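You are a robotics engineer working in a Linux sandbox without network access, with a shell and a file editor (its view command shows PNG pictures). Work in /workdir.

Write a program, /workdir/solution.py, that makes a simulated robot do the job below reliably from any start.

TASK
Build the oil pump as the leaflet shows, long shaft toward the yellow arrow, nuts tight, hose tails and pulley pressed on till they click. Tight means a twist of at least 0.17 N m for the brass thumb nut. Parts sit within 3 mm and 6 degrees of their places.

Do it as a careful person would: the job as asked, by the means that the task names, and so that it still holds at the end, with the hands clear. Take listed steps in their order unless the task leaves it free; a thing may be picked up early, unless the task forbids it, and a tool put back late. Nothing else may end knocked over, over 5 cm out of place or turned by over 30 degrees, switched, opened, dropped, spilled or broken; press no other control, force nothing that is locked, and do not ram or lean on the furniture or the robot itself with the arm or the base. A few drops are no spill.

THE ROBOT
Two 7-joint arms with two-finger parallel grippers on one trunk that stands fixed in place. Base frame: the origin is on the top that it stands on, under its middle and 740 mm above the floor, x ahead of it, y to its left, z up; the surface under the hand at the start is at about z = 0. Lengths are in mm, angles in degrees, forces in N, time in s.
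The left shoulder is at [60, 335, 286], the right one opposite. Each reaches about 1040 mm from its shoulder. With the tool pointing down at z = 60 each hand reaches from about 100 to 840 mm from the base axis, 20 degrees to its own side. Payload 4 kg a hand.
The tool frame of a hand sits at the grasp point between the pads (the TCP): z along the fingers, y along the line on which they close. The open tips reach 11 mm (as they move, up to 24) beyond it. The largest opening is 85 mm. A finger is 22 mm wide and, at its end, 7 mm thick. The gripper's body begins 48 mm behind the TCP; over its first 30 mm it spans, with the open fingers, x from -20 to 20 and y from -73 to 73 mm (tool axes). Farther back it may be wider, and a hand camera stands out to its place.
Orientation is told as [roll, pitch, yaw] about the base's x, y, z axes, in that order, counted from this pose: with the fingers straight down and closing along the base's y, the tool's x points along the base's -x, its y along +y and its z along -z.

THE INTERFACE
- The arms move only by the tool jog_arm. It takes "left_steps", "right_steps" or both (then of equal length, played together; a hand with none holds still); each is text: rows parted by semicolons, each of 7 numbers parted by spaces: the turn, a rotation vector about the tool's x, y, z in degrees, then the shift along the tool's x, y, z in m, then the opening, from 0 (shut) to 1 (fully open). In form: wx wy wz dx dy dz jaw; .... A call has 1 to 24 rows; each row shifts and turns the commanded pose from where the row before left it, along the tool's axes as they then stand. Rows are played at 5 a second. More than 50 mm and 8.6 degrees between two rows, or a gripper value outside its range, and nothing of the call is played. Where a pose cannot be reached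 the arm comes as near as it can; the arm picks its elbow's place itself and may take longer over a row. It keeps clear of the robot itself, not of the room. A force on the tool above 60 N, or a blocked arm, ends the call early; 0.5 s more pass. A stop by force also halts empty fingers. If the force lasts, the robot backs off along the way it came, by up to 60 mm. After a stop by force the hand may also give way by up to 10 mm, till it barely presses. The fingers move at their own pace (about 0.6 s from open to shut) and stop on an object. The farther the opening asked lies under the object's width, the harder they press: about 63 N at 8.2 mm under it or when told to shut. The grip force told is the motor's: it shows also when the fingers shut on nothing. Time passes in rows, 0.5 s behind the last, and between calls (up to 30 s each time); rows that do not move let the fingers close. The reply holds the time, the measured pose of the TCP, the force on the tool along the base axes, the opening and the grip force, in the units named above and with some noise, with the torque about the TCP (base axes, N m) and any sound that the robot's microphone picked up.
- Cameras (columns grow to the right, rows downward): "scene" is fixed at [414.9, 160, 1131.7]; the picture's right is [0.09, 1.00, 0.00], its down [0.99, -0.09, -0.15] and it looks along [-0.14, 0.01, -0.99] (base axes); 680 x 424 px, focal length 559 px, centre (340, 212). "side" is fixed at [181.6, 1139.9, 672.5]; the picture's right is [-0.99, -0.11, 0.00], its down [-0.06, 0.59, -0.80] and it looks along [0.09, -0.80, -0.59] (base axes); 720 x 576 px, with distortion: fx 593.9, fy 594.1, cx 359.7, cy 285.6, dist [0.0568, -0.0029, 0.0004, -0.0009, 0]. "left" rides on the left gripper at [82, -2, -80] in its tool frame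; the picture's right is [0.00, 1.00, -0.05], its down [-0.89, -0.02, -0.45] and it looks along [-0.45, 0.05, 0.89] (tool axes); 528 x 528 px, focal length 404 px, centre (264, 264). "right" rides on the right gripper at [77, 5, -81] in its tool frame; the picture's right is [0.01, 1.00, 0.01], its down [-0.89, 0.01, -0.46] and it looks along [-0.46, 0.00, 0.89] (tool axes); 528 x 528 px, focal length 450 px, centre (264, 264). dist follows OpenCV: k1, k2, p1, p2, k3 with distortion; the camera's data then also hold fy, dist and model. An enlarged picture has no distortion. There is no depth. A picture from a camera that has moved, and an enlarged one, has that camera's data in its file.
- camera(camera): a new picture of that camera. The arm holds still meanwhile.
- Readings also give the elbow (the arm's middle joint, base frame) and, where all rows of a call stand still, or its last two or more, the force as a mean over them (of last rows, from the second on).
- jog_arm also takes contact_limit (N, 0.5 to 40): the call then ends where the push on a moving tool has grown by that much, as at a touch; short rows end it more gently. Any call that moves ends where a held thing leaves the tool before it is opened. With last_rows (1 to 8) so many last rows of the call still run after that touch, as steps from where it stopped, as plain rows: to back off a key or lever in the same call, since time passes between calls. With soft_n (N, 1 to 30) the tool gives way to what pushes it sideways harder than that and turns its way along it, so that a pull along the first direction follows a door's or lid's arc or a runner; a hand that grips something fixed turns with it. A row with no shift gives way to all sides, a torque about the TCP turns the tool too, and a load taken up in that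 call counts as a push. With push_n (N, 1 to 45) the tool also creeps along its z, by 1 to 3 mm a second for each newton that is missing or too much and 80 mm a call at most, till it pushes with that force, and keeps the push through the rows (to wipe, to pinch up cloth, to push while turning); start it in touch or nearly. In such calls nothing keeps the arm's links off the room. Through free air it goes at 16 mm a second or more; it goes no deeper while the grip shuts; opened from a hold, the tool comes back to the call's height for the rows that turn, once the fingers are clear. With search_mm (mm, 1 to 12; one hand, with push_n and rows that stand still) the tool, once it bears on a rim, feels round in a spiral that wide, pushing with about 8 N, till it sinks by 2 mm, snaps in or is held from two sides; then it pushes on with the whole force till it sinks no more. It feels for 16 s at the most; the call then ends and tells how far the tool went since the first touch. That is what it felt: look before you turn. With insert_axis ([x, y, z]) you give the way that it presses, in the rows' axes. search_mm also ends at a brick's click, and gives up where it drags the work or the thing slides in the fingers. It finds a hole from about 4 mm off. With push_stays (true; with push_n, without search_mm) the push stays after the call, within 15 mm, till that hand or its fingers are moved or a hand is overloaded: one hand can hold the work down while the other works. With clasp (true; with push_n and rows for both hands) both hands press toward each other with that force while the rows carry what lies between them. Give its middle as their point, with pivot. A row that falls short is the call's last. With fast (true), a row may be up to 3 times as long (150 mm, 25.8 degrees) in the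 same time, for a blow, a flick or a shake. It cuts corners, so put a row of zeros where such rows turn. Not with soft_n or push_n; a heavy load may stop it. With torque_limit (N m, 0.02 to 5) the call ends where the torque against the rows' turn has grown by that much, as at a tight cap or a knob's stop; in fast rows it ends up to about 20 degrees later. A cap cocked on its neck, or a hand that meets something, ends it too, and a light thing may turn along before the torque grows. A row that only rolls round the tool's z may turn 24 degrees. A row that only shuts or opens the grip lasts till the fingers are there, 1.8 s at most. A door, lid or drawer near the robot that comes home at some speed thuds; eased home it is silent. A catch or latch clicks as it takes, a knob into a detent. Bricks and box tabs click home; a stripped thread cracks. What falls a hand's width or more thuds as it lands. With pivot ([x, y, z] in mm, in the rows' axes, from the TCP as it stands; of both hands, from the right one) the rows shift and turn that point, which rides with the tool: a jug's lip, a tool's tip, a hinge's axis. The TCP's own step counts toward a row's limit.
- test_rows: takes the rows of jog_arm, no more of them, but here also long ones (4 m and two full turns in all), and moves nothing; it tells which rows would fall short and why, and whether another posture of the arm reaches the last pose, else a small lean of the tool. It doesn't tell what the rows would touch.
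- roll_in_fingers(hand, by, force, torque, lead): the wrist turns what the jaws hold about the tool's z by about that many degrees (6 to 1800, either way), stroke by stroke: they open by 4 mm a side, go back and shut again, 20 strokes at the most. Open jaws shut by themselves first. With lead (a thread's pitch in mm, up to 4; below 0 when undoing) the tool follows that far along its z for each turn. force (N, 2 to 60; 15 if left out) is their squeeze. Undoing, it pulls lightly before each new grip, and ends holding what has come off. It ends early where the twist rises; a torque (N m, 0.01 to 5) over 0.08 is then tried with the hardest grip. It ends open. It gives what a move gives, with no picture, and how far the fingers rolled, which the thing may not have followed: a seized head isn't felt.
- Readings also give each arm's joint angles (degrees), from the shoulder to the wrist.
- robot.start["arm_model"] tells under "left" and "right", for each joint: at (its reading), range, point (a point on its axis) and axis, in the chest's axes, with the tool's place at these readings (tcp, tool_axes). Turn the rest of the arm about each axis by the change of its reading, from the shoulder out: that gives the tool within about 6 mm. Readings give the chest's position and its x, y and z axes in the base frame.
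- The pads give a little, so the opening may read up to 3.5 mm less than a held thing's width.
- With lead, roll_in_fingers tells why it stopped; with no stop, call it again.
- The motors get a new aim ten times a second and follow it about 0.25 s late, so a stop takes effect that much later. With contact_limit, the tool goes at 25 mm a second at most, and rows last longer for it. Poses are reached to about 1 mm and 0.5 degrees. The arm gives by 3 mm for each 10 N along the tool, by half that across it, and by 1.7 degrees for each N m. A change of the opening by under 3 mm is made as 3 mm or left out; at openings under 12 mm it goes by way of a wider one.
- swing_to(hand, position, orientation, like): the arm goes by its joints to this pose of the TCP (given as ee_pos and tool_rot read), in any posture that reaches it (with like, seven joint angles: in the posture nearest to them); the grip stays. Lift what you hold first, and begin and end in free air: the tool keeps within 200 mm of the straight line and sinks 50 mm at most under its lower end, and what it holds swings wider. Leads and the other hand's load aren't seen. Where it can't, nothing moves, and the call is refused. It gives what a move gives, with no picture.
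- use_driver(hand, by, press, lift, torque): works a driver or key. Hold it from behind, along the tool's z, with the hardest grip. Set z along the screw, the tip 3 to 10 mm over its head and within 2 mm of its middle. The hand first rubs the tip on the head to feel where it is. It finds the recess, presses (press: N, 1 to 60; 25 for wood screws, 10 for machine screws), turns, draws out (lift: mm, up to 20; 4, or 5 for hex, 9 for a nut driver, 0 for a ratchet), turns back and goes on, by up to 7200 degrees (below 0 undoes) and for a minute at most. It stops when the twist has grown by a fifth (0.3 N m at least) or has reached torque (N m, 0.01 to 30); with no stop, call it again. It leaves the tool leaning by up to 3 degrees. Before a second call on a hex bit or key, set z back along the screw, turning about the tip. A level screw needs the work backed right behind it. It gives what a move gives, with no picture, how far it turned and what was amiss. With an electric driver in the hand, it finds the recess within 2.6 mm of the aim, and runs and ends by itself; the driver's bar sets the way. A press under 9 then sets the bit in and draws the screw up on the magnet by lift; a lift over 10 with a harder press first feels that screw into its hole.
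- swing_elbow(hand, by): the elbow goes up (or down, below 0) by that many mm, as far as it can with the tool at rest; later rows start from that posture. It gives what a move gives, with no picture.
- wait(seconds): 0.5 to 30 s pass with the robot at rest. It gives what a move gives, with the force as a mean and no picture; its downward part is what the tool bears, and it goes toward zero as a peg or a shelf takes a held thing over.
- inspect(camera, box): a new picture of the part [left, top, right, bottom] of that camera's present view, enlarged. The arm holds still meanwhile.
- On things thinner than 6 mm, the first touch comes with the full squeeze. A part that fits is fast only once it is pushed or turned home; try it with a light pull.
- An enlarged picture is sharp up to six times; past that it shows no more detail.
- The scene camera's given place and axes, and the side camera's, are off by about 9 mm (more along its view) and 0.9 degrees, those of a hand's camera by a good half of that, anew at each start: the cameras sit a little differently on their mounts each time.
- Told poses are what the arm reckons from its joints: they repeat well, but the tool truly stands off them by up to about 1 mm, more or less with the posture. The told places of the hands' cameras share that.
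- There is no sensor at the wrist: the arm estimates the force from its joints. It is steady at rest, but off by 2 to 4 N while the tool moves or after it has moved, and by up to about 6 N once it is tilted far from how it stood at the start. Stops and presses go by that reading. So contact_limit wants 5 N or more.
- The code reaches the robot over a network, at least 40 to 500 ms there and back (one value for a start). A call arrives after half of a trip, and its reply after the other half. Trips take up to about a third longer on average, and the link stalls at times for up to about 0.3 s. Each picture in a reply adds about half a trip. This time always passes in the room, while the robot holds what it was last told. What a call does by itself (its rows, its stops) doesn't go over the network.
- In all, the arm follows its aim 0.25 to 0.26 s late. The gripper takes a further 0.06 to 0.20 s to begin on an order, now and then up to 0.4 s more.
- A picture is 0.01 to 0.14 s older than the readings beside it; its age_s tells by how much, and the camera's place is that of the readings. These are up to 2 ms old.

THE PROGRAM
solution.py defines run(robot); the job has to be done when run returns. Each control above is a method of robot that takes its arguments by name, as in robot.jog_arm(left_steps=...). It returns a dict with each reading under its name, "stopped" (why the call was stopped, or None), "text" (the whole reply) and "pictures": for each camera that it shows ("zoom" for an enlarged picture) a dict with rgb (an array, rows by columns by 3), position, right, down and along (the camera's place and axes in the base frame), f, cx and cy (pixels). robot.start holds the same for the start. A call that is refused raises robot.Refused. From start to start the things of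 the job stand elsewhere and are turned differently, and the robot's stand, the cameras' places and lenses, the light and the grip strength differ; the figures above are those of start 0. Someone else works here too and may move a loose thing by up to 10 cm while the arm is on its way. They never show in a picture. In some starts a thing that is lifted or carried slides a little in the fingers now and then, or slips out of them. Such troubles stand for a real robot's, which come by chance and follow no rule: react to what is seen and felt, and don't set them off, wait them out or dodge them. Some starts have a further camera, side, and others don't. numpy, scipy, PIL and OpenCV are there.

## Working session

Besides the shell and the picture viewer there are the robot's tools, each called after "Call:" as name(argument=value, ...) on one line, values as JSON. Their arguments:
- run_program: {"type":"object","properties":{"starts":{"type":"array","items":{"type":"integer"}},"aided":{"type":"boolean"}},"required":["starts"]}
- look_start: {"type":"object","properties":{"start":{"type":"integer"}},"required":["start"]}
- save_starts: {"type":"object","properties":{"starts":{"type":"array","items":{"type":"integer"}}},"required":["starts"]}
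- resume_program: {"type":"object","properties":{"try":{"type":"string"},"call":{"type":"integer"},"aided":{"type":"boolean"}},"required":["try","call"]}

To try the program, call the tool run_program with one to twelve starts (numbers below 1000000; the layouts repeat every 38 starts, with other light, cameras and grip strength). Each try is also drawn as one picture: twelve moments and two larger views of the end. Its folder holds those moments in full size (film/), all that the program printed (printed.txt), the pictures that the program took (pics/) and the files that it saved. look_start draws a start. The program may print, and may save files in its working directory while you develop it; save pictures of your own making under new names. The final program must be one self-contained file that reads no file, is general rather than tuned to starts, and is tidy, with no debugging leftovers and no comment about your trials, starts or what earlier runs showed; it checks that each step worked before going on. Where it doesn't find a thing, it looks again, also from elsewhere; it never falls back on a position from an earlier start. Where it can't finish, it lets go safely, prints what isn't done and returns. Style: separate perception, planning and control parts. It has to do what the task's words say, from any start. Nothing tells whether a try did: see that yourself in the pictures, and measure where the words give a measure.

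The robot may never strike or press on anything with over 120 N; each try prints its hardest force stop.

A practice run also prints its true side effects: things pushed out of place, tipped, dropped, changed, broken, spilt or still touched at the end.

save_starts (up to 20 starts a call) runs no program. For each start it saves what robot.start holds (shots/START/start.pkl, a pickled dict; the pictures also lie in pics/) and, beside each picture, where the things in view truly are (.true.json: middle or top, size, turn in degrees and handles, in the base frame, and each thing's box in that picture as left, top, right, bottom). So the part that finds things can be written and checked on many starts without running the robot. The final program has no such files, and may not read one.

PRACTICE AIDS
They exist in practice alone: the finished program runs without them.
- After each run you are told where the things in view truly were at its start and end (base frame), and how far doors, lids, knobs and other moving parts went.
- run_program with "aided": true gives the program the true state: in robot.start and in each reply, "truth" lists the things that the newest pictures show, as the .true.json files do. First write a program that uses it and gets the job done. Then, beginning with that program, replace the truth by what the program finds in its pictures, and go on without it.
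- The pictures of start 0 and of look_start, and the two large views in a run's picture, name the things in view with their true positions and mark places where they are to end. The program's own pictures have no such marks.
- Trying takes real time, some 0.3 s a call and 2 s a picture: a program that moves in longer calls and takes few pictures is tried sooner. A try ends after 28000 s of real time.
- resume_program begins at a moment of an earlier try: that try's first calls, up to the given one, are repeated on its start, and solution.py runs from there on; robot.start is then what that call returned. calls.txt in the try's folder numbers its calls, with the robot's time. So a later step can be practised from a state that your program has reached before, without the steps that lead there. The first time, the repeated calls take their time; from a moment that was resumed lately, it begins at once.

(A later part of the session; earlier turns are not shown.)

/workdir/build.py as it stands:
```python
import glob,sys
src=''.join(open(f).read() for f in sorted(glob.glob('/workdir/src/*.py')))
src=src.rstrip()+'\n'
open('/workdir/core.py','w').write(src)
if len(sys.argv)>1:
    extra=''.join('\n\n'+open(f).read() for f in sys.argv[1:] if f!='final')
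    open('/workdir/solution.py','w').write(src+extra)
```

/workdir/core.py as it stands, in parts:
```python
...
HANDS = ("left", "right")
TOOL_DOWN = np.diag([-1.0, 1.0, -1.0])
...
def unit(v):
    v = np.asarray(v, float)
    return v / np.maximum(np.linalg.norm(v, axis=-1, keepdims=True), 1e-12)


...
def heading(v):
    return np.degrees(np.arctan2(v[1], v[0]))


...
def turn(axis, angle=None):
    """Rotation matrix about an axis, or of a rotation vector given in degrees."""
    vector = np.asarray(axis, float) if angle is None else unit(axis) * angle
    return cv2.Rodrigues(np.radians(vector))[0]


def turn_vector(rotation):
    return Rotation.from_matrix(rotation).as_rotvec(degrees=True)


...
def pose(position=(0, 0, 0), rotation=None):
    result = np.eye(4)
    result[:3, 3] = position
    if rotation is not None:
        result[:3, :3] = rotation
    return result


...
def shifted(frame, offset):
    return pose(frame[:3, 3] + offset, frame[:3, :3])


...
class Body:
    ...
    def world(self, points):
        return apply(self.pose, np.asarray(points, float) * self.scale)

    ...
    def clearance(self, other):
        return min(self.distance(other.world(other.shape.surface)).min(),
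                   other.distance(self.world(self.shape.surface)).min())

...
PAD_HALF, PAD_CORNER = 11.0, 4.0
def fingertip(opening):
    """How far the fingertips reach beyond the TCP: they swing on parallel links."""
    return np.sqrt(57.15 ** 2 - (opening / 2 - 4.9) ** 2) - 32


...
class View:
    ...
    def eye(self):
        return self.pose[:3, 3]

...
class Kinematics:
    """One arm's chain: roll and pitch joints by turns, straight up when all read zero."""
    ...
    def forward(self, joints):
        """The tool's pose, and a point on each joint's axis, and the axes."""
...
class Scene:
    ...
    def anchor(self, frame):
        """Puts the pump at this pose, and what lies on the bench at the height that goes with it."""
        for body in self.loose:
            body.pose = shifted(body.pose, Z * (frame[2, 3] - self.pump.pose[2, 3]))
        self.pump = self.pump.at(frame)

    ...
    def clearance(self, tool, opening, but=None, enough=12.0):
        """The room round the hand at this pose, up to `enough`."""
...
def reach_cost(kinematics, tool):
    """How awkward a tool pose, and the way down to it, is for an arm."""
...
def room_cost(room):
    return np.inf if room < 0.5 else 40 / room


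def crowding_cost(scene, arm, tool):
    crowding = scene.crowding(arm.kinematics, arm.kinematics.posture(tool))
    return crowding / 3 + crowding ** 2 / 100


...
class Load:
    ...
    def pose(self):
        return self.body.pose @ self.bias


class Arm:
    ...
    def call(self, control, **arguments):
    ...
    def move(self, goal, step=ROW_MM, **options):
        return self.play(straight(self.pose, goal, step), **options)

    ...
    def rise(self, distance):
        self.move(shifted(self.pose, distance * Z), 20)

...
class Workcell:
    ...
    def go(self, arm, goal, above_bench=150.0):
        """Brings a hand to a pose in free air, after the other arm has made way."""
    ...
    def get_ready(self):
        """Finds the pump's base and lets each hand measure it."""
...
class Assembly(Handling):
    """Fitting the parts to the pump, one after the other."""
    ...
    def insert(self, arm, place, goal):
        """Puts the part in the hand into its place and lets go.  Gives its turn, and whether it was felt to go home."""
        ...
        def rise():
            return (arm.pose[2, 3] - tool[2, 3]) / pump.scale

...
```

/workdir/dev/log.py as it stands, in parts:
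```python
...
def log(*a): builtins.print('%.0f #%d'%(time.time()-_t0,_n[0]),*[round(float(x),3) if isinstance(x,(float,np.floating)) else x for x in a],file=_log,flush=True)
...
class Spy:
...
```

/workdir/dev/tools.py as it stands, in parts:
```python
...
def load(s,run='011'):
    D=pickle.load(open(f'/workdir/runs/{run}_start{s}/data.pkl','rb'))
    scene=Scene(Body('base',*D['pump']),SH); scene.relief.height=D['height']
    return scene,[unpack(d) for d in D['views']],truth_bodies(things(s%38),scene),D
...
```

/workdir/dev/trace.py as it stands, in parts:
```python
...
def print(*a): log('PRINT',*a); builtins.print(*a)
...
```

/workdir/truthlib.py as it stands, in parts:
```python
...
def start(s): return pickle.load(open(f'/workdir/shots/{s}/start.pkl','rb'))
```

Call:
run_program(starts=[1,7], aided=true)

```text
start 1: the program ran to its end; ended at 550 s after 322 calls; force stops 0; side effects: none; picture: runs/015_start1/film.png
truly, at the start (base frame, mm): gear case middle [518.0, 339.0, 5.0], turned 137.0 degrees; pump cover middle [188.0, 490.0, 8.0], turned 35.0 degrees; long shaft gear middle [265.0, -326.0, 36.0], turned 128.0 degrees; short shaft gear middle [380.0, -342.0, 17.0], turned -168.0 degrees; bronze bush middle [153.0, -259.0, 2.0], turned -65.0 degrees; dowel pin middle [345.0, -171.0, 21.0], turned -88.0 degrees; bronze bush middle [211.0, -201.0, 2.0], turned -2.0 degrees; dowel pin middle [349.0, -213.0, 21.0], turned -42.0 degrees; hose tail middle [181.0, 37.0, 3.0], turned -59.0 degrees; hose tail middle [461.0, -132.0, 3.0], turned 90.0 degrees; brass thumb nut middle [422.0, 84.0, 5.0], turned -144.0 degrees; brass thumb nut middle [253.0, 161.0, 5.0], turned -177.0 degrees; brass thumb nut middle [208.0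, 156.0, 5.0], turned -131.0 degrees; brass thumb nut middle [377.0, 380.0, 5.0], turned -5.0 degrees; belt pulley middle [151.0, -86.0, 3.0], turned 58.0 degrees; jerrycan cap middle [535.0, -462.0, 186.0], turned -111.0 degrees
truly, at the end (base frame, mm): gear case middle [518.0, 339.0, 5.0], turned 137.0 degrees; pump cover middle [188.0, 490.0, 8.0], turned 35.0 degrees; long shaft gear middle [265.0, -326.0, 36.0], turned 128.0 degrees; short shaft gear middle [380.0, -342.0, 17.0], turned -168.0 degrees; bronze bush middle [153.0, -259.0, 2.0], turned -65.0 degrees; dowel pin middle [345.0, -171.0, 21.0], turned -88.0 degrees; bronze bush middle [211.0, -201.0, 2.0], turned -2.0 degrees; dowel pin middle [349.0, -213.0, 21.0], turned -42.0 degrees; hose tail middle [181.0, 37.0, 3.0], turned -59.0 degrees; hose tail middle [461.0, -132.0, 3.0], turned 90.0 degrees; brass thumb nut middle [422.0, 84.0, 5.0], turned -144.0 degrees; brass thumb nut middle [253.0, 161.0, 5.0], turned -177.0 degrees; brass thumb nut middle [208.0, 156.0, 5.0], turned -131.0 degrees; brass thumb nut middle [377.0, 380.0, 5.0], turned -5.0 degrees; belt pulley middle [151.0, -86.0, 3.0], turned 58.0 degrees; parts block middle [364.0, -127.0, 4.0], turned -84.0 degrees

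start 7: the program ran to its end; ended at 417 s after 319 calls; force stops 0; side effects: none; picture: runs/015_start7/film.png
truly, at the start (base frame, mm): gear case middle [382.0, 167.0, 3.0], turned -107.0 degrees; pump cover middle [158.0, 155.0, 5.0], turned 73.0 degrees; long shaft gear middle [176.0, -117.0, 34.0], turned 64.0 degrees; short shaft gear middle [218.0, -207.0, 15.0], turned -14.0 degrees; bronze bush middle [149.0, -47.0, 0.0], turned -37.0 degrees; dowel pin middle [271.0, -362.0, 18.0], turned -81.0 degrees; bronze bush middle [433.0, -86.0, 0.0], turned -105.0 degrees; dowel pin middle [275.0, -403.0, 18.0], turned -135.0 degrees; hose tail middle [266.0, -144.0, 1.0], turned -31.0 degrees; hose tail middle [442.0, -15.0, 1.0], turned -152.0 degrees; brass thumb nut middle [18.0, -257.0, 3.0], turned -128.0 degrees; brass thumb nut middle [295.0, 301.0, 3.0], turned 66.0 degrees; brass thumb nut middle [283.0, 212.0, 3.0], turned -53.0 degrees; brass thumb nut middle [428.0, 312.0, 3.0], turned 152.0 degrees; belt pulley middle [309.0, 408.0, 1.0], turned -97.0 degrees; oil pump leaflet middle [590.0, -85.0, 136.0], turned -92.0 degrees
truly, at the end (base frame, mm): gear case middle [382.0, 167.0, 3.0], turned -107.0 degrees; pump cover middle [158.0, 155.0, 5.0], turned 73.0 degrees; long shaft gear middle [176.0, -117.0, 34.0], turned 64.0 degrees; short shaft gear middle [218.0, -207.0, 15.0], turned -14.0 degrees; bronze bush middle [149.0, -47.0, 0.0], turned -37.0 degrees; dowel pin middle [271.0, -362.0, 18.0], turned -81.0 degrees; bronze bush middle [433.0, -86.0, 0.0], turned -105.0 degrees; dowel pin middle [275.0, -403.0, 18.0], turned -135.0 degrees; hose tail middle [266.0, -144.0, 1.0], turned -31.0 degrees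; hose tail middle [442.0, -15.0, 1.0], turned -152.0 degrees; brass thumb nut middle [18.0, -257.0, 3.0], turned -128.0 degrees; brass thumb nut middle [295.0, 301.0, 3.0], turned 66.0 degrees; brass thumb nut middle [283.0, 212.0, 3.0], turned -53.0 degrees; brass thumb nut middle [428.0, 312.0, 3.0], turned 152.0 degrees; belt pulley middle [309.0, 408.0, 1.0], turned -97.0 degrees; oil pump leaflet middle [590.0, -85.0, 136.0], turned -92.0 degrees
```

```bash
cd /workdir && cat > dev/servo.py <<'EOF'
import sys,pickle; sys.path.insert(0,'/workdir')
from core import *
np.set_printoptions(suppress=True,precision=1,linewidth=200,floatmode='fixed')
def calls(run):
    f=open(f'/workdir/runs/{run}/calls.pkl','rb'); out=[]
    while True:
        try: out.append(pickle.load(f))
        except EOFError: return out
def P(r,h): return pose(r[h+'_ee_pos'],Rotation.from_euler('xyz',r[h+'_tool_rot'],degrees=True).as_matrix()@TOOL_DOWN)
def rows(t): return np.array([[float(x) for x in r.split()] for r in t.split(';')])
if __name__=='__main__':
    run,h,a,b=sys.argv[1],sys.argv[2],int(sys.argv[3]),int(sys.argv[4])
    cmd=None
    for n,name,k,r in calls(run):
        if h+'_ee_pos' not in r: continue
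        m=P(r,h); step=np.zeros(3)
        if name=='swing_to' and k['hand']==h: cmd=pose(k['position'],Rotation.from_euler('xyz',k['orientation'],degrees=True).as_matrix()@TOOL_DOWN)
        if cmd is None: continue
        if name=='jog_arm' and h+'_steps' in k:
            c0=cmd
            for x in rows(k[h+'_steps']): cmd=cmd@pose(x[3:6]*1000,turn(x[:3]))
            step=(cmd-c0)[:3,3]
            if r['stopped']: u=unit(step); cmd=shifted(c0,u*((m-c0)[:3,3]@u))
        if a<=n<=b: print(n,name[:1],step if name!='wait' else '   ','e',(m-cmd)[:3,3],turn_vector(m[:3,:3]@cmd[:3,:3].T),'F',np.array(r[h+'_force']),'S' if r['stopped'] else '', 'z%.1f'%m[2,3] if len(sys.argv)>5 else '')
EOF
grep MARK runs/015_start1/log.txt | tr '\n' ' '; python3 dev/servo.py 015_start1 right 185 280
```

```text
92 #49 MARK swing 127 #79 MARK creep 143 #95 MARK descents 175 #120 MARK dither 197 #139 MARK press 235 #170 MARK touch 263 #186 MARK swing 297 #216 MARK creep 316 #232 MARK descents 349 #257 MARK dither 375 #276 MARK press 427 #311 MARK touch 185 j [ -96.2  427.4 -228.0] e [ 0.8 -0.3 -5.3] [-0.3  0.2  0.3] F [-0.7 -0.3 -0.7]  
186 w     e [ 0.6 -0.4 -4.7] [-0.2  0.2  0.2] F [-0.8 -0.4 -1.0]  
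187 s [0.0 0.0 0.0] e [-0.4  0.6  0.3] [0.0 0.0 0.1] F [-0.6 -1.1 -0.3]  
188 w     e [-0.2  0.5 -0.3] [-0.1  0.0  0.0] F [-0.3 -0.8  0.0]  
189 j [-0.1  0.2 -0.2] e [-0.1  0.3 -0.1] [-0.1  0.0  0.0] F [-0.3 -0.7 -0.2]  
190 w     e [-0.1  0.3 -0.1] [-0.1  0.0  0.0] F [-0.5 -0.7 -0.1]  
191 j [-0.1  0.2  0.5] e [-0.0  0.1 -0.6] [-0.1  0.0  0.0] F [-0.5 -0.7 -0.1]  
192 w     e [-0.0  0.1 -0.6] [-0.1  0.0  0.0] F [-0.5 -0.7  0.0]  
193 j [ 0.7 -0.5 -0.5] e [-0.7  0.6 -0.1] [0.0 0.0 0.0] F [-0.3 -0.7  0.0]  
194 w     e [-0.7  0.6 -0.1] [-0.1  0.0  0.0] F [-0.3 -0.8 -0.1]  
195 j [-1.4 -1.3 -0.6] e [-0.1 -0.1  0.2] [-0.1  0.0  0.1] F [0.8 0.0 0.0]  
196 w     e [-0.0 -0.0  0.3] [-0.1  0.0  0.1] F [ 0.9 -0.1  0.1]  
197 j [2.6 1.2 2.8] e [ 0.2  0.0 -0.6] [-0.1  0.0  0.0] F [-1.1 -0.8 -1.1]  
198 w     e [ 0.1  0.1 -0.6] [-0.1  0.0  0.0] F [-1.1 -0.8 -1.2]  
199 j [ 7.9  1.2 -0.1] e [-0.2 -0.2 -0.1] [0.0 0.0 0.0] F [-1.7 -0.5 -1.1]  
200 w     e [-0.2 -0.3 -0.2] [0.0 0.0 0.0] F [-1.7 -0.2 -1.1]  
201 j [0.1 0.4 0.4] e [-0.4  0.2  0.3] [0.0 0.0 0.1] F [-1.8 -0.7 -1.5]  
202 w     e [-0.3 -0.3 -0.1] [-0.1  0.0  0.0] F [-1.3 -0.5 -1.3]  
203 j [-0.1 -0.1  0.3] e [-0.1 -0.2 -0.4] [-0.1  0.0  0.0] F [-1.1 -0.5 -1.2]  
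204 w     e [-0.1 -0.2 -0.4] [-0.1  0.0  0.0] F [-1.3 -0.5 -1.3]  
205 j [ 0.1 -0.5 -0.3] e [-0.2  0.3 -0.1] [-0.1  0.0  0.0] F [-1.2 -0.4 -1.4]  
206 w     e [-0.2  0.3 -0.1] [-0.1  0.0  0.0] F [-1.2 -0.4 -1.3]  
207 j [0.6 0.8 0.3] e [ 0.1 -0.6 -0.4] [0.0 0.0 0.0] F [-0.5  0.0 -1.9]  
208 w     e [ 0.0 -0.6 -0.5] [-0.1  0.0  0.0] F [-0.4  0.1 -1.8]  
209 j [-1.0  0.2 -1.7] e [-0.2 -0.4 -0.2] [-0.1  0.0  0.0] F [-0.8  0.2 -1.2]  
210 w     e [-0.1 -0.4  0.2] [-0.1  0.0  0.0] F [-0.8  0.2 -1.2]  
211 j [ 2.4 -1.1  3.0] e [0.0 0.2 0.5] [0.0 0.0 0.1] F [-0.2  0.0 -1.6]  
212 w     e [-0.1  0.1  0.1] [-0.1  0.0  0.0] F [-0.3  0.1 -1.6]  
213 j [ 2.9 -6.7  3.4] e [-0.3  0.1 -0.0] [0.0 0.0 0.1] F [-1.2 -0.3  0.2]  
214 w     e [ 0.1  0.2 -0.0] [-0.1  0.0  0.0] F [-1.3  0.1 -0.1]  
215 j [ 0.4 -0.4 -0.2] e [-0.2 -0.6  0.1] [-0.1  0.0  0.0] F [-1.2  0.0 -0.3]  
216 w     e [-0.2 -0.5  0.2] [-0.1  0.0  0.0] F [-1.3 -0.1 -0.4]  
217 j [0.3 0.0 0.0] e [-0.5 -0.5  0.2] [-0.1  0.0  0.0] F [-1.3 -0.1 -0.3]  
218 j [0.3 0.0 0.0] e [ 0.1 -0.4  0.2] [-0.1  0.0  0.0] F [-0.7 -0.2  0.1]  
219 j [0.3 0.0 0.0] e [-0.3 -0.4  0.2] [-0.1  0.0  0.0] F [-0.8  0.0  0.3]  
220 j [0.3 0.0 0.0] e [-0.6 -0.4  0.2] [-0.1  0.0  0.0] F [-0.8  0.0  0.3]  
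221 j [-0.3 -0.0  0.0] e [-0.3 -0.4  0.2] [-0.1  0.0  0.0] F [-0.6 -0.1  0.2]  
222 j [-0.3 -0.0  0.0] e [ 0.0 -0.4  0.2] [-0.1  0.0  0.0] F [-0.7 -0.1  0.2]  
223 j [-0.3 -0.0  0.0] e [ 0.3 -0.4  0.2] [-0.1  0.0  0.0] F [-0.6 -0.1  0.2]  
224 j [-0.3 -0.0  0.0] e [-0.3 -0.4  0.2] [-0.1  0.0  0.1] F [-0.8 -0.1 -0.7]  
225 j [0.0 0.3 0.0] e [-0.5  0.4  0.3] [0.0 0.0 0.1] F [-1.3  0.4 -0.7]  
226 j [0.0 0.3 0.0] e [-0.4 -0.1  0.2] [-0.1  0.0  0.1] F [-1.2  0.2 -0.8]  
227 j [0.0 0.3 0.0] e [-0.4 -0.4  0.2] [-0.1  0.0  0.1] F [-1.3  0.3 -0.8]  
228 j [0.0 0.3 0.0] e [-0.4 -0.7  0.2] [-0.1  0.0  0.0] F [-1.2  0.4 -0.7]  
229 j [ 0.0 -0.3 -0.0] e [-0.4 -0.4  0.2] [-0.1  0.0  0.0] F [-1.3  0.2 -0.7]  
230 j [ 0.0 -0.3 -0.0] e [-0.4 -0.1  0.2] [-0.1  0.0  0.0] F [-1.2  0.1 -0.8]  
231 j [ 0.0 -0.3 -0.0] e [-0.4  0.2  0.2] [-0.1  0.0  0.0] F [-1.2  0.1 -0.8]  
232 j [ 0.0 -0.3 -0.0] e [ 0.2 -0.3  0.1] [-0.1  0.0  0.0] F [-0.5  0.2 -0.8]  
233 j [-2.5  9.7 20.0] e [0.0 0.0 0.6] [0.0 0.0 0.0] F [-1.0 -0.2 -0.6]  
234 j [ 2.5 -9.7  0.0] e [ 0.4 -0.1  0.3] [0.0 0.0 0.0] F [ 0.1  0.0 -1.4]  
235 j [  0.0   0.0 -10.0] e [ 0.0 -0.1 -0.2] [-0.1  0.0  0.0] F [ 0.7 -0.2 -1.0]  
236 j [  0.0   0.0 -10.0] e [-0.1  0.1 -0.1] [-0.1  0.0  0.0] F [-0.3  0.0 -1.3]  
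237 w     e [0.0 0.2 0.2] [-0.1  0.0  0.0] F [-0.2  0.1 -1.3]  
238 j [ 9.9  1.7 20.0] e [-0.8 -0.6  0.3] [0.0 0.0 0.0] F [ 1.1 -0.2 -1.3]  
239 j [-9.9 -1.7  0.0] e [ 0.1 -0.3 -0.3] [-0.1  0.0  0.1] F [ 0.6  0.4 -1.1]  
240 j [  0.0   0.0 -10.0] e [-0.1 -0.2 -0.0] [-0.1  0.0  0.1] F [-0.5 -0.7  0.6]  
241 j [  0.0   0.0 -10.0] e [-0.7 -0.7 -0.3] [-0.1  0.0  0.0] F [-1.5  0.6 -0.1]  
242 w     e [-0.1 -0.1  0.3] [0.0 0.0 0.0] F [-0.3  0.9 -0.6]  
243 j [-6.5 -7.6 20.0] e [-0.5  0.1  0.3] [0.0 0.0 0.0] F [-0.5  0.4 -1.1]  
244 j [6.5 7.6 0.0] e [-0.2 -0.2  0.3] [-0.1  0.0  0.0] F [-1.2 -1.2 -0.2]  
245 j [  0.0   0.0 -10.0] e [-0.3 -0.0 -0.1] [-0.1  0.0  0.0] F [ 1.0 -0.8  0.0]  
246 j [  0.0   0.0 -10.0] e [0.0 0.1 0.4] [-0.1  0.0  0.0] F [-0.2 -0.4 -0.7]  
247 w     e [ 0.1 -0.2  0.3] [-0.1  0.0  0.0] F [ 0.0 -0.5 -1.0]  
248 j [-8.0  6.0 20.0] e [-0.6  0.1  0.1] [0.0 0.0 0.1] F [ 0.1  0.5 -0.7]  
249 j [ 8.0 -6.0  0.0] e [ 0.0  0.6 -0.0] [0.0 0.0 0.1] F [-1.4  0.1  0.0]  
250 j [  0.0   0.0 -10.0] e [ 0.3 -0.2 -0.3] [-0.1  0.0  0.1] F [-1.1 -0.5 -0.1]  
251 j [  0.0   0.0 -10.0] e [-0.1  0.3 -0.2] [-0.1  0.0  0.0] F [-0.6 -0.9 -0.4]  
252 w     e [0.0 0.4 0.2] [-0.1  0.0  0.0] F [-0.5 -1.0 -0.5]  
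253 j [10.0  0.1 20.0] e [-0.3 -0.6  0.1] [0.0 0.1 0.1] F [-0.9  0.2 -1.5]  
254 j [-10.0  -0.2  -0.0] e [ 0.0  0.0 -0.1] [0.0 0.0 0.1] F [-0.3 -0.1  0.3]  
255 j [  0.0   0.0 -10.0] e [-0.3  0.3 -0.1] [-0.1  0.0  0.0] F [-1.2  0.2 -0.6]  
256 j [  0.0   0.0 -10.0] e [-0.1 -0.4 -0.0] [-0.1  0.0  0.0] F [ 0.2  1.0 -0.8]  
257 w     e [ 0.0 -0.2  0.4] [-0.1  0.0  0.0] F [ 0.1  1.0 -0.5]  
258 j [ 3.6  3.3 -1.2] e [ 0.1 -0.6  0.3] [-0.1  0.0  0.0] F [-0.8  0.0 -0.1]  
259 w     e [-0.1 -0.6  0.3] [0.0 0.0 0.0] F [-0.8 -0.1 -0.2]  
260 j [-0.0 -0.0  0.0] e [ 0.2 -0.9 -0.4] [-0.1  0.0  0.0] F [-0.2 -0.6 -0.3]  
261 w     e [ 0.2 -0.8 -0.4] [-0.1  0.0  0.0] F [-0.2 -0.6 -0.2]  
262 j [ 1.6 -3.9 -2.8] e [-0.3 -0.5  0.2] [-0.1  0.0  0.0] F [0.1 0.2 0.3]  
263 w     e [-0.3 -0.3  0.2] [-0.1  0.0  0.0] F [0.0 0.2 0.2]  
264 j [-0.0  0.0  0.0] e [ 0.3 -0.4 -0.2] [-0.1  0.0  0.0] F [-0.9  0.6 -1.1]  
265 w     e [ 0.4 -0.4 -0.2] [-0.1  0.0  0.0] F [-1.2  0.7 -1.2]  
266 j [-3.0 -3.7  1.5] e [-0.3 -0.1  0.1] [0.0 0.0 0.1] F [-0.3  0.2 -1.2]  
267 w     e [-0.1 -0.9  0.2] [-0.1  0.0  0.0] F [-1.0  0.1 -0.4]  
268 j [-0.0  0.0  0.0] e [ 0.2 -0.9  0.1] [-0.1  0.0  0.0] F [-1.2 -0.6 -1.3]  
269 w     e [ 0.2 -0.8  0.1] [-0.1  0.0  0.0] F [-1.2 -0.5 -1.3]  
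270 j [-3.6 -3.3 -1.1] e [ 0.3 -0.5 -0.1] [0.0 0.0 0.1] F [-0.2 -0.7 -1.0]  
271 w     e [ 0.5 -0.8 -0.2] [-0.1  0.0  0.0] F [ 0.1 -0.3 -0.9]  
272 j [-0.0  0.0  0.0] e [ 1.0 -0.5  0.7] [0.0 0.0 0.1] F [-0.8 -0.4 -0.4]  
273 w     e [-0.0 -0.6 -0.1] [-0.1  0.0  0.0] F [-1.1 -0.3 -0.2]  
274 j [-13.4  14.7 -63.3] e [ 0.7 -0.7 -0.4] [-0.2  0.0  0.2] F [ 0.3 -1.1  0.6]  
275 j [ -0.7   0.2 -54.7] e [ 0.8 -0.5 -0.1] [-0.3  0.0  0.2] F [-0.9  0.5  0.5]  
276 w     e [ 0.8 -0.5  0.4] [-0.2  0.0  0.2] F [-1.0  0.5  0.5]  
277 j [ 0.0  0.0 -2.0] e [ 0.9 -0.5 -0.1] [-0.3  0.0  0.2] F [-1.3 -1.0 -0.1]  
278 j [ 0.0  0.0 -2.0] e [ 1.2 -0.4  0.2] [-0.3  0.0  0.2] F [-0.9 -0.6  0.4]  
279 j [ 0.0  0.0 -2.0] e [ 0.2 -0.4  1.0] [-0.2  0.1  0.3] F [-3.3  0.0  2.0]  
280 j [ 0.0  0.0 -2.0] e [ 0.2 -0.4  3.0] [-0.2  0.0  0.3] F [-2.9 -0.6  4.0]  
```

```bash
cd /workdir && python3 dev/servo.py 015_start1 right 278 322 z
```

```text
278 j [ 0.0  0.0 -2.0] e [ 1.2 -0.4  0.2] [-0.3  0.0  0.2] F [-0.9 -0.6  0.4]  z53.0
279 j [ 0.0  0.0 -2.0] e [ 0.2 -0.4  1.0] [-0.2  0.1  0.3] F [-3.3  0.0  2.0]  z51.8
280 j [ 0.0  0.0 -2.0] e [ 0.2 -0.4  3.0] [-0.2  0.0  0.3] F [-2.9 -0.6  4.0]  z51.8
281 j [ 0.0  0.0 -2.0] e [ 0.2 -0.4  5.0] [-0.2  0.0  0.3] F [-3.7 -1.7  7.9]  z51.8
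282 j [ 0.0  0.0 -2.0] e [ 0.2 -0.4  7.0] [-0.2  0.0  0.3] F [-4.6 -2.9 11.6]  z51.8
283 j [ 0.0  0.0 -2.0] e [ 0.2 -0.4  8.9] [-0.2  0.0  0.3] F [-5.0 -4.1 15.4]  z51.7
284 j [ 0.0  0.0 -2.0] e [ 0.2 -0.4 10.9] [-0.2  0.0  0.3] F [-5.5 -5.4 18.9]  z51.7
285 j [ 0.0  0.0 -2.0] e [ 0.2 -0.4 12.9] [-0.2  0.0  0.3] F [-6.1 -6.7 22.8]  z51.7
286 j [ 0.0  0.0 -2.0] e [ 0.2 -0.4 14.9] [-0.2  0.0  0.3] F [-6.9 -7.9 26.6]  z51.7
287 j [ 0.0  0.0 -2.0] e [ 0.2 -0.4 16.9] [-0.2  0.0  0.3] F [-7.6 -9.0 30.3]  z51.7
288 j [ 0.0  0.0 -2.0] e [ 0.2 -0.4 18.9] [-0.2  0.0  0.3] F [ -8.5 -10.1  34.0]  z51.7
289 j [ 0.0  0.0 -2.0] e [ 0.2 -0.4 20.9] [-0.2  0.0  0.3] F [ -9.1 -11.2  37.9]  z51.7
290 j [ 0.0  0.0 -2.0] e [ 0.2 -0.4 22.9] [-0.2 -0.1  0.3] F [ -9.7 -12.2  41.6]  z51.7
291 w     e [ 0.2 -0.4 22.9] [-0.2 -0.1  0.3] F [ -9.7 -12.2  41.7]  z51.7
292 j [ 1.5 -0.0 -0.0] e [-1.3 -0.4 22.9] [-0.2  0.1  0.3] F [-12.9 -13.5  44.4]  z51.7
293 j [-3.0  0.0 -0.0] e [ 1.6 -0.4 22.9] [-0.2 -0.1  0.3] F [ -8.8 -12.6  43.3]  z51.7
294 j [ 1.5 -0.0 -0.0] e [ 0.2 -0.4 22.9] [-0.2 -0.1  0.3] F [-10.1 -12.8  43.5]  z51.7
295 j [0.0 1.5 0.0] e [ 0.2 -1.9 22.9] [-0.2  0.0  0.3] F [-10.3 -14.4  44.0]  z51.7
296 j [-0.0 -3.0 -0.0] e [ 0.2  1.1 22.9] [-0.1 -0.1  0.3] F [-10.0  -9.7  42.3]  z51.7
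297 j [0.0 1.5 0.0] e [ 0.2 -0.4 22.9] [-0.2 -0.1  0.3] F [-10.0 -12.9  43.5]  z51.7
298 j [ 0.0 -0.0  2.0] e [ 0.2 -0.4 20.9] [-0.2  0.0  0.3] F [ -9.4 -11.7  39.8]  z51.7
299 j [-0.0 -0.0  2.0] e [ 0.2 -0.4 18.9] [-0.2  0.0  0.3] F [ -8.7 -10.6  36.2]  z51.7
300 j [-0.0 -0.0  2.0] e [ 0.2 -0.4 16.9] [-0.2  0.0  0.3] F [-8.0 -9.4 32.1]  z51.7
301 j [-0.0 -0.0  2.0] e [ 0.2 -0.4 14.9] [-0.2  0.0  0.3] F [-7.4 -8.2 28.5]  z51.7
302 j [-0.0 -0.0  2.0] e [ 0.2 -0.4 12.9] [-0.2  0.0  0.3] F [-6.5 -7.1 24.8]  z51.7
303 j [-0.0 -0.0  2.0] e [ 0.2 -0.4 10.9] [-0.2  0.0  0.3] F [-5.8 -5.9 21.0]  z51.7
304 j [-0.0 -0.0  2.0] e [ 0.2 -0.4  8.9] [-0.2  0.0  0.3] F [-5.2 -4.8 17.1]  z51.7
305 j [-0.0 -0.0  2.0] e [ 0.2 -0.4  6.9] [-0.2  0.0  0.3] F [-4.3 -3.6 13.3]  z51.7
306 j [-0.0 -0.0  2.0] e [ 0.2 -0.3  5.0] [-0.2  0.0  0.3] F [-3.6 -2.5  9.6]  z51.8
307 j [-0.0 -0.0  2.0] e [ 0.2 -0.3  3.0] [-0.2  0.0  0.3] F [-3.1 -1.4  5.8]  z51.8
308 j [-0.0 -0.0  2.0] e [ 0.2 -0.3  1.0] [-0.2  0.0  0.3] F [-2.3 -0.2  2.2]  z51.8
309 j [-0.0 -0.0  2.0] e [ 0.4 -0.3 -0.3] [-0.2  0.0  0.3] F [-1.4  0.7 -0.9]  z52.5
310 j [-0.0 -0.0  2.0] e [ 0.2 -0.7  0.1] [-0.2  0.0  0.2] F [-0.1 -0.2 -1.2]  z54.9
311 j [-0.0 -0.0  2.0] e [ 1.0 -0.7  0.1] [-0.2  0.0  0.2] F [-0.4  0.2 -0.3]  z56.9
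312 j [  0.0   0.1 -16.0] e [ 0.3 -0.5 -0.0] [-0.3  0.0  0.2] F [-0.1 -1.3  0.4] S z51.8
313 w     e [ 0.4 -0.3 -0.0] [-0.2  0.0  0.2] F [ 0.4 -1.0 -0.2]  z51.8
314 j [0.0 0.0 0.0] e [ 0.4 -0.3 -0.0] [-0.2  0.0  0.2] F [ 0.5 -0.9 -0.3]  z51.8
315 j [-0.0 -0.0  6.0] e [ 0.1 -0.6 -0.3] [-0.2  0.0  0.2] F [-0.9 -0.8 -1.4]  z57.5
316 w     e [ 0.1 -0.7 -0.4] [-0.3  0.0  0.2] F [-1.0 -0.8 -1.5]  z57.4
317 j [  0.0   0.1 -22.0] e [ 0.5 -0.6 15.8] [-0.2  0.0  0.2] F [-6.4 -8.7 30.5]  z51.6
318 w     e [ 0.5 -0.6 15.8] [-0.2  0.0  0.2] F [-6.2 -8.7 30.6]  z51.6
319 j [0.0 0.0 0.0] e [ 0.5 -0.6 15.8] [-0.2  0.0  0.2] F [-6.3 -8.7 30.4]  z51.6
320 j [-0.0 -0.0  6.0] e [ 0.5 -0.6  9.8] [-0.2  0.0  0.2] F [-4.3 -5.3 19.2]  z51.6
321 w     e [ 0.5 -0.6  9.8] [-0.2  0.0  0.2] F [-4.2 -5.2 19.2]  z51.6
322 j [-0.0 -0.2 70.0] e [ 0.3 -0.8  0.3] [-0.2  0.0  0.2] F [-0.8  0.1 -1.3]  z112.1
```

```bash
cd /workdir && cat > dev/servo2.py <<'EOF'
from servo import *
np.set_printoptions(suppress=True,precision=2,linewidth=200,floatmode='fixed')
A=[];B=[];sets=[]
for run in ('015_start1','015_start7'):
  st=pickle.load(open(f'/workdir/runs/{run}/start.pkl','rb'))
  for h in HANDS:
    kin=Kinematics(st,h); cmd=None; D=[]
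    for n,name,k,r in calls(run):
        if h+'_ee_pos' not in r: continue
        m=P(r,h)
        if name=='swing_to' and k['hand']==h: cmd=pose(k['position'],Rotation.from_euler('xyz',k['orientation'],degrees=True).as_matrix()@TOOL_DOWN)
        if cmd is None: continue
        if name=='jog_arm' and h+'_steps' in k:
            if D and 'contact_limit' in k: break
            for x in rows(k[h+'_steps']): cmd=cmd@pose(x[3:6]*1000,turn(x[:3]))
            e=np.r_[(m-cmd)[:3,3],turn_vector(m[:3,:3]@cmd[:3,:3].T)]
            if 2.5<e[2]<40 and r[h+'_force'][2]>3 and 'push_n' not in k: D.append(np.r_[e,r[h+'_force'],r[h+'_moment']]); q=np.array(r[h+'_joint angles'])
    D=np.array(D); D-=D.mean(0)
    tool,pts,axes=kin.forward(q)
    J=np.vstack([np.cross(axes,tool[:3,3]-pts).T/1000,axes.T])
    K=np.linalg.lstsq(D[:,:3],D[:,3:],rcond=None)[0]
    print(run,h,len(D),'q',q,'pos',tool[:3,3]-kin.shoulder); print(K[:,3:6],'\nM*100',K[:,6:]*100,'\nrot',K[2,:3]); print('joint torque per mm z',J.T@K[2,3:])
    sets.append((J,D))
    for d in D:
        tau=J.T@d[6:]; A.append(J*tau*np.r_[[1000]*3,[57.3]*3][:,None]); B.append(d[:6])
pickle.dump(sets,open('/tmp/sets.pkl','wb'))
def res(p):
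    out=[]
    for J,D in sets:
        K=np.linalg.inv(J@np.diag(np.exp(-p))@J.T); w=(D[:,:6]*np.r_[[1e-3]*3,[1/57.3]*3])@K
        out.append(((w-D[:,6:])*np.r_[1,1,1,3,3,3]).ravel())
    return np.concatenate(out)
s=least_squares(res,np.log([300]*7)); print(np.exp(s.x),np.sqrt(np.mean(s.fun**2)))
for J,D in sets: print(np.linalg.inv(J@np.diag(np.exp(-s.x))@J.T)[:3]/1000*np.r_[1,1,1,100,100,100])
EOF
cd dev && python3 servo2.py
```

```text
015_start1 left 1 q [ 30.80  33.00 -11.70 120.70  13.90  27.30 -13.50] pos [ 282.82 -234.01 -233.91]
[[0.00 0.00 0.00]
 [0.00 0.00 0.00]
 [0.00 0.00 0.00]] 
M*100 [[0.00 0.00 0.00]
 [0.00 0.00 0.00]
 [0.00 0.00 0.00]] 
rot [0.00 0.00 0.00]
joint torque per mm z [0.00 0.00 0.00 0.00 0.00 0.00 0.00]
015_start1 right 27 q [55.60 44.30 -1.50 91.80  1.50 44.00 29.00] pos [ 280.69  427.19 -234.48]
[[ 1.43  0.33 -0.42]
 [ 0.09  1.55 -0.53]
 [-0.36 -0.58  1.92]] 
M*100 [[-1.35 -2.11  3.12]
 [-0.43  1.92 -1.64]
 [-1.61  0.89 -0.09]] 
rot [ 0.00 -0.00 -0.00]
joint torque per mm z [-0.01 -0.80 -0.02 -0.03 -0.00  0.23 -0.00]
015_start7 left 25 q [ 53.40  36.90   0.70 110.10  -0.70  32.90  60.60] pos [ 255.25 -339.15 -236.78]
[[ 1.60  0.14 -0.38]
 [ 0.23  1.14  0.30]
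 [-0.33  0.50  2.19]] 
M*100 [[ 0.12  0.91 -2.38]
 [-0.68  0.48 -1.97]
 [ 1.44  1.05  0.04]] 
rot [-0.00 -0.01  0.00]
joint torque per mm z [-0.01 -0.77 -0.00 -0.01  0.01  0.20 -0.00]
015_start7 right 25 q [  52.30   36.00    1.40  112.40   -2.10   31.70 -117.70] pos [ 255.10  323.34 -236.95]
[[ 1.03  0.35 -0.33]
 [ 0.20  1.27 -0.47]
 [-0.34 -0.46  2.20]] 
M*100 [[ 0.14 -0.98  1.12]
 [-0.31 -0.57 -0.96]
 [-1.52  0.76  0.07]] 
rot [-0.01 -0.01 -0.00]
joint torque per mm z [-0.01 -0.76 -0.01 -0.02  0.01  0.19  0.00]
[ 93.69 363.77 304.83   0.00   9.83  87.08   0.00] 1.008339005541494
[[  0.72  -0.16  -0.44  13.90  31.49  -0.05]
 [ -0.16   0.79   0.44 -33.55 -11.53  -0.06]
 [ -0.44   0.44   3.08   4.87   6.01  -0.00]]
[[  0.64   0.50  -0.31 -24.12  25.80  -0.01]
 [  0.50   1.10  -0.49 -47.84  23.88   0.01]
 [ -0.31  -0.49   1.52  -1.46   0.82   0.00]]
[[  0.67  -0.28  -0.34  16.79  27.69  -0.00]
 [ -0.28   0.84   0.47 -37.49 -17.04  -0.04]
 [ -0.34   0.47   2.28   4.29   3.64   0.00]]
[[  0.69   0.26  -0.35 -16.08  29.07   0.13]
 [  0.26   0.81  -0.46 -35.79  16.54   0.19]
 [ -0.35  -0.46   2.42  -4.62   3.95   0.03]]
```

```bash
cd /workdir && cat > dev/exp3.py <<'EOF'
def run(robot):
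    try:
        pickle.dump(robot.start,open('start.pkl','wb'))
        robot=Spy(robot); job=Assembly(robot); job.get_ready(); sc=job.scene
        rng=np.random.default_rng(int(abs(sc.pump.pose[0,3])*10))
        for arm in job.ready_arms:
            def raw(steps,**o):
                R=arm.pose[:3,:3]
                rows='; '.join(' '.join('%.6f'%x for x in (*(s[3:]@R),*(s[:3]@R/1000),arm.jaw/85)) for s in steps)
                arm.call('jog_arm',**{arm.hand+'_steps':rows},**o)
            for lean in (0,30,-30):
                sc.anchor(arm.pump_pose); point=sc.pump.world((0,24,0)); tip=fingertip(0); opts=[]
                for spin in range(0,360,30):
                    rotation = turn(Z * (heading(point - arm.kinematics.shoulder) + spin)) @ TOOL_DOWN @ turn(Y * lean)
                    corner = (-np.sign(rotation[2, 0].round(3)) * (PAD_HALF - PAD_CORNER), 0, tip - PAD_CORNER)
                    tool = pose(point + PAD_CORNER * Z - rotation @ corner, rotation)
                    c=reach_cost(arm.kinematics,tool)+crowding_cost(sc,arm,tool)+room_cost(sc.clearance(shifted(tool,8*Z),0)-3)
                    opts.append((c+rng.uniform(0,8),tool))
                c,tool=min(opts,key=rating)
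                if c>80: continue
                arm.jaw=0
                job.go(arm,shifted(tool,60*Z),100); arm.move(shifted(tool,5*Z),10)
                E=np.eye(6); O=np.zeros(6)
                raw([-3*E[2]]*3+[O])
                log('MARK',arm.hand)
                for k in range(3): raw([-3.5*E[2],O,O])
                for i in (0,1,3,4,5):
                    a=3 if i<3 else 0.8
                    raw([a*E[i],O,O]); raw([-2*a*E[i],O,O]); raw([a*E[i],O,O])
                log('MARKEND')
                arm.rise(70)
    except Exception: log(traceback.format_exc()); builtins.print('CRASH')
EOF
python3 build.py dev/log.py dev/exp3.py
```

```text
(no output)
```

Call:
run_program(starts=[0,13], aided=true)

```text
start 0: the program ran to its end; ended at 243 s after 158 calls; force stops 0; side effects: none; picture: runs/016_start0/film.png
truly, at the start (base frame, mm): gear case middle [236.0, 511.0, 9.0], turned 77.0 degrees; pump cover middle [427.0, 705.0, 12.0], turned 178.0 degrees; long shaft gear middle [203.0, 253.0, 41.0], turned -104.0 degrees; short shaft gear middle [460.0, 197.0, 22.0], turned 170.0 degrees; bronze bush middle [463.0, 261.0, 6.0], turned 67.0 degrees; dowel pin middle [183.0, -30.0, 25.0], turned -155.0 degrees; bronze bush middle [241.0, -139.0, 6.0], turned 43.0 degrees; dowel pin middle [209.0, -64.0, 25.0], turned 145.0 degrees; hose tail middle [361.0, -103.0, 8.0], turned 176.0 degrees; hose tail middle [418.0, 295.0, 8.0], turned 66.0 degrees; brass thumb nut middle [393.0, 534.0, 10.0], turned 127.0 degrees; brass thumb nut middle [275.0, 712.0, 10.0], turned -44.0 degrees; brass thumb nut middle [345.0, 394.0, 10.0], turned -16.0 degrees; brass thumb nut middle [357.0, 457.0, 10.0], turned -18.0 degrees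; belt pulley middle [392.0, 90.0, 7.0], turned -16.0 degrees; oil pump leaflet middle [621.0, 132.0, 129.0], turned -102.0 degrees
truly, at the end (base frame, mm): gear case middle [236.0, 511.0, 9.0], turned 77.0 degrees; pump cover middle [427.0, 705.0, 12.0], turned 178.0 degrees; long shaft gear middle [203.0, 253.0, 41.0], turned -104.0 degrees; short shaft gear middle [460.0, 197.0, 22.0], turned 170.0 degrees; bronze bush middle [463.0, 261.0, 6.0], turned 67.0 degrees; dowel pin middle [183.0, -30.0, 25.0], turned -155.0 degrees; bronze bush middle [241.0, -139.0, 6.0], turned 43.0 degrees; dowel pin middle [209.0, -64.0, 25.0], turned 145.0 degrees; hose tail middle [361.0, -103.0, 8.0], turned 176.0 degrees; hose tail middle [418.0, 295.0, 8.0], turned 66.0 degrees; brass thumb nut middle [393.0, 534.0, 10.0], turned 127.0 degrees; brass thumb nut middle [275.0, 712.0, 10.0], turned -44.0 degrees; brass thumb nut middle [345.0, 394.0, 10.0], turned -16.0 degrees; brass thumb nut middle [357.0, 457.0, 10.0], turned -18.0 degrees; belt pulley middle [392.0, 90.0, 7.0], turned -16.0 degrees; parts block middle [174.0, 18.0, 8.0], turned -52.0 degrees

start 13: the program ran to its end; ended at 281 s after 138 calls; force stops 0; side effects: none; picture: runs/016_start13/film.png
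truly, at the start (base frame, mm): gear case middle [150.0, -78.0, 9.0], turned -101.0 degrees; pump cover middle [444.0, 14.0, 12.0], turned -95.0 degrees; long shaft gear middle [530.0, -479.0, 42.0], turned 12.0 degrees; short shaft gear middle [165.0, -708.0, 22.0], turned -90.0 degrees; bronze bush middle [491.0, -384.0, 6.0], turned 59.0 degrees; dowel pin middle [371.0, -598.0, 26.0], turned -136.0 degrees; bronze bush middle [89.0, 48.0, 6.0], turned -9.0 degrees; dowel pin middle [384.0, -641.0, 26.0], turned -132.0 degrees; hose tail middle [255.0, -637.0, 7.0], turned 19.0 degrees; hose tail middle [129.0, -580.0, 7.0], turned -133.0 degrees; brass thumb nut middle [422.0, -160.0, 10.0], turned -82.0 degrees; brass thumb nut middle [354.0, -23.0, 10.0], turned 176.0 degrees; brass thumb nut middle [323.0, -76.0, 10.0], turned -16.0 degrees; brass thumb nut middle [303.0, 239.0, 10.0], turned 74.0 degrees; belt pulley middle [154.0, -265.0, 7.0], turned 39.0 degrees; oil pump leaflet middle [612.0, -174.0, 123.0], turned -88.0 degrees
truly, at the end (base frame, mm): gear case middle [150.0, -78.0, 9.0], turned -101.0 degrees; pump cover middle [444.0, 14.0, 12.0], turned -95.0 degrees; long shaft gear middle [530.0, -479.0, 42.0], turned 12.0 degrees; short shaft gear middle [165.0, -708.0, 22.0], turned -90.0 degrees; bronze bush middle [491.0, -384.0, 6.0], turned 59.0 degrees; dowel pin middle [371.0, -598.0, 26.0], turned -136.0 degrees; bronze bush middle [89.0, 48.0, 6.0], turned -9.0 degrees; dowel pin middle [384.0, -641.0, 26.0], turned -132.0 degrees; hose tail middle [255.0, -637.0, 7.0], turned 19.0 degrees; hose tail middle [129.0, -580.0, 7.0], turned -133.0 degrees; brass thumb nut middle [422.0, -160.0, 10.0], turned -82.0 degrees; brass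 thumb nut middle [354.0, -23.0, 10.0], turned 176.0 degrees; brass thumb nut middle [323.0, -76.0, 10.0], turned -16.0 degrees; brass thumb nut middle [303.0, 239.0, 10.0], turned 74.0 degrees; belt pulley middle [154.0, -265.0, 7.0], turned 39.0 degrees; parts block middle [380.0, -549.0, 8.0], turned -73.0 degrees
```

```bash
cd /workdir && cat > dev/servo3.py <<'EOF'
from servo import *
np.set_printoptions(suppress=True,precision=2,linewidth=200,floatmode='fixed')
sets=[]
for run in ('016_start0','016_start13'):
  st=pickle.load(open(f'/workdir/runs/{run}/start.pkl','rb')); C={c[0]:c for c in calls(run)}
  for l in open(f'/workdir/runs/{run}/log.txt'):
    w=l.split()
    if len(w)>3 and w[2]=='MARK':
        h=w[3]; n0=int(w[1][1:]); kin=Kinematics(st,h); cmd=P(C[n0][3],h); D=[]
        for n in range(n0+1,n0+19):
            _,_,k,r=C[n]; m=P(r,h)
            for x in rows(k[h+'_steps']): cmd=cmd@pose(x[3:6]*1000,turn(x[:3]))
            D.append(np.r_[(m-cmd)[:3,3],turn_vector(m[:3,:3]@cmd[:3,:3].T),r[h+'_force'],r[h+'_moment']])
        q=np.array(r[h+'_joint angles']); D=np.array(D); D-=D.mean(0)
        tool,pts,axes=kin.forward(q); J=np.vstack([np.cross(axes,tool[:3,3]-pts).T/1000,axes.T])
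        sets.append((J,D))
        if len(sets) in (1,):
            K=np.linalg.lstsq(D[:,:6],D[:,6:],rcond=None)[0]; print(run,h,q,tool[:3,3]-kin.shoulder,tool[:3,2]); print(K*np.r_[1,1,1,100,100,100])
old=pickle.load(open('/tmp/sets.pkl','rb'))[1:]
sets+=old
S=np.r_[[1e-3]*3,[1/57.3]*3]
def Kof(p,J): return np.linalg.inv(J@np.diag(np.exp(-p[:7]))@J.T)+(np.diag(np.repeat(np.exp(p[7:9]),3)) if len(p)>7 else 0)
def res(p,sep=False):
    out=[(((D[:,:6]*S)@Kof(p,J)-D[:,6:])*np.r_[1,1,1,3,3,3]).ravel() for J,D in sets]
    return np.array([np.sqrt(np.mean(o**2)) for o in out]) if sep else np.concatenate(out)
for p0 in ([200]*7,[100]*7+[700,15]):
    s=least_squares(res,np.log(p0)); print(np.exp(s.x),res(s.x,True))
for J,D in sets: print(np.linalg.inv(Kof(s.x,J))[2]/S*10)
EOF
cd dev && python3 servo3.py
```

```text
016_start0 left [  5.00  24.90 -10.30 140.80  16.80  15.20 103.00] [ 245.84  -58.07 -230.16] [ 0.00  0.00 -1.00]
[[  1.49   0.40  -0.32  -1.09   1.45   1.49]
 [  0.49   2.53   0.03   0.57   1.90  -5.82]
 [ -0.24   0.20   2.99  -1.23   1.62   0.81]
 [ -0.85   0.86  -0.08  45.21 -30.67   8.90]
 [ -0.14   1.45   0.96 -11.40  33.95  28.75]
 [ -0.79  -1.55   0.59   5.85 -13.04  20.01]]
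[ 36.46 323.01   0.56   0.00   2.18  73.69   3.17] [2.53 1.45 1.83 1.31 1.51 2.27 2.47 1.09 1.62 1.85 0.94 0.57]
[  11.92  144.20    2.41    0.00    4.47   26.08    1.56 1304.21    0.00] [1.00 0.79 0.99 0.98 1.10 0.99 1.13 0.68 0.89 1.26 0.93 0.86]
[ 0.56 -0.38  2.82 -0.01 -0.15 -0.19]
[-0.08 -0.02  4.86 -0.29  0.38 -0.17]
[ 0.25  0.81  6.39  0.19  0.28 -0.13]
[ 0.18  1.02  6.16  0.63  0.57 -0.17]
[ 0.19  1.04  6.13  0.62  0.56 -0.15]
[ 0.31 -0.82  6.26  0.00 -0.11 -0.16]
[ 0.05 -0.63  6.74 -0.53  0.85  0.12]
[ 0.16 -1.05  6.08 -0.62  0.55  0.14]
[-0.06 -0.26  4.61 -0.45  0.27  0.52]
[0.44 0.77 5.50 0.04 0.03 0.09]
[ 0.49 -0.72  4.78 -0.05 -0.02 -0.14]
[ 0.50  0.70  4.64  0.05 -0.01  0.14]
```

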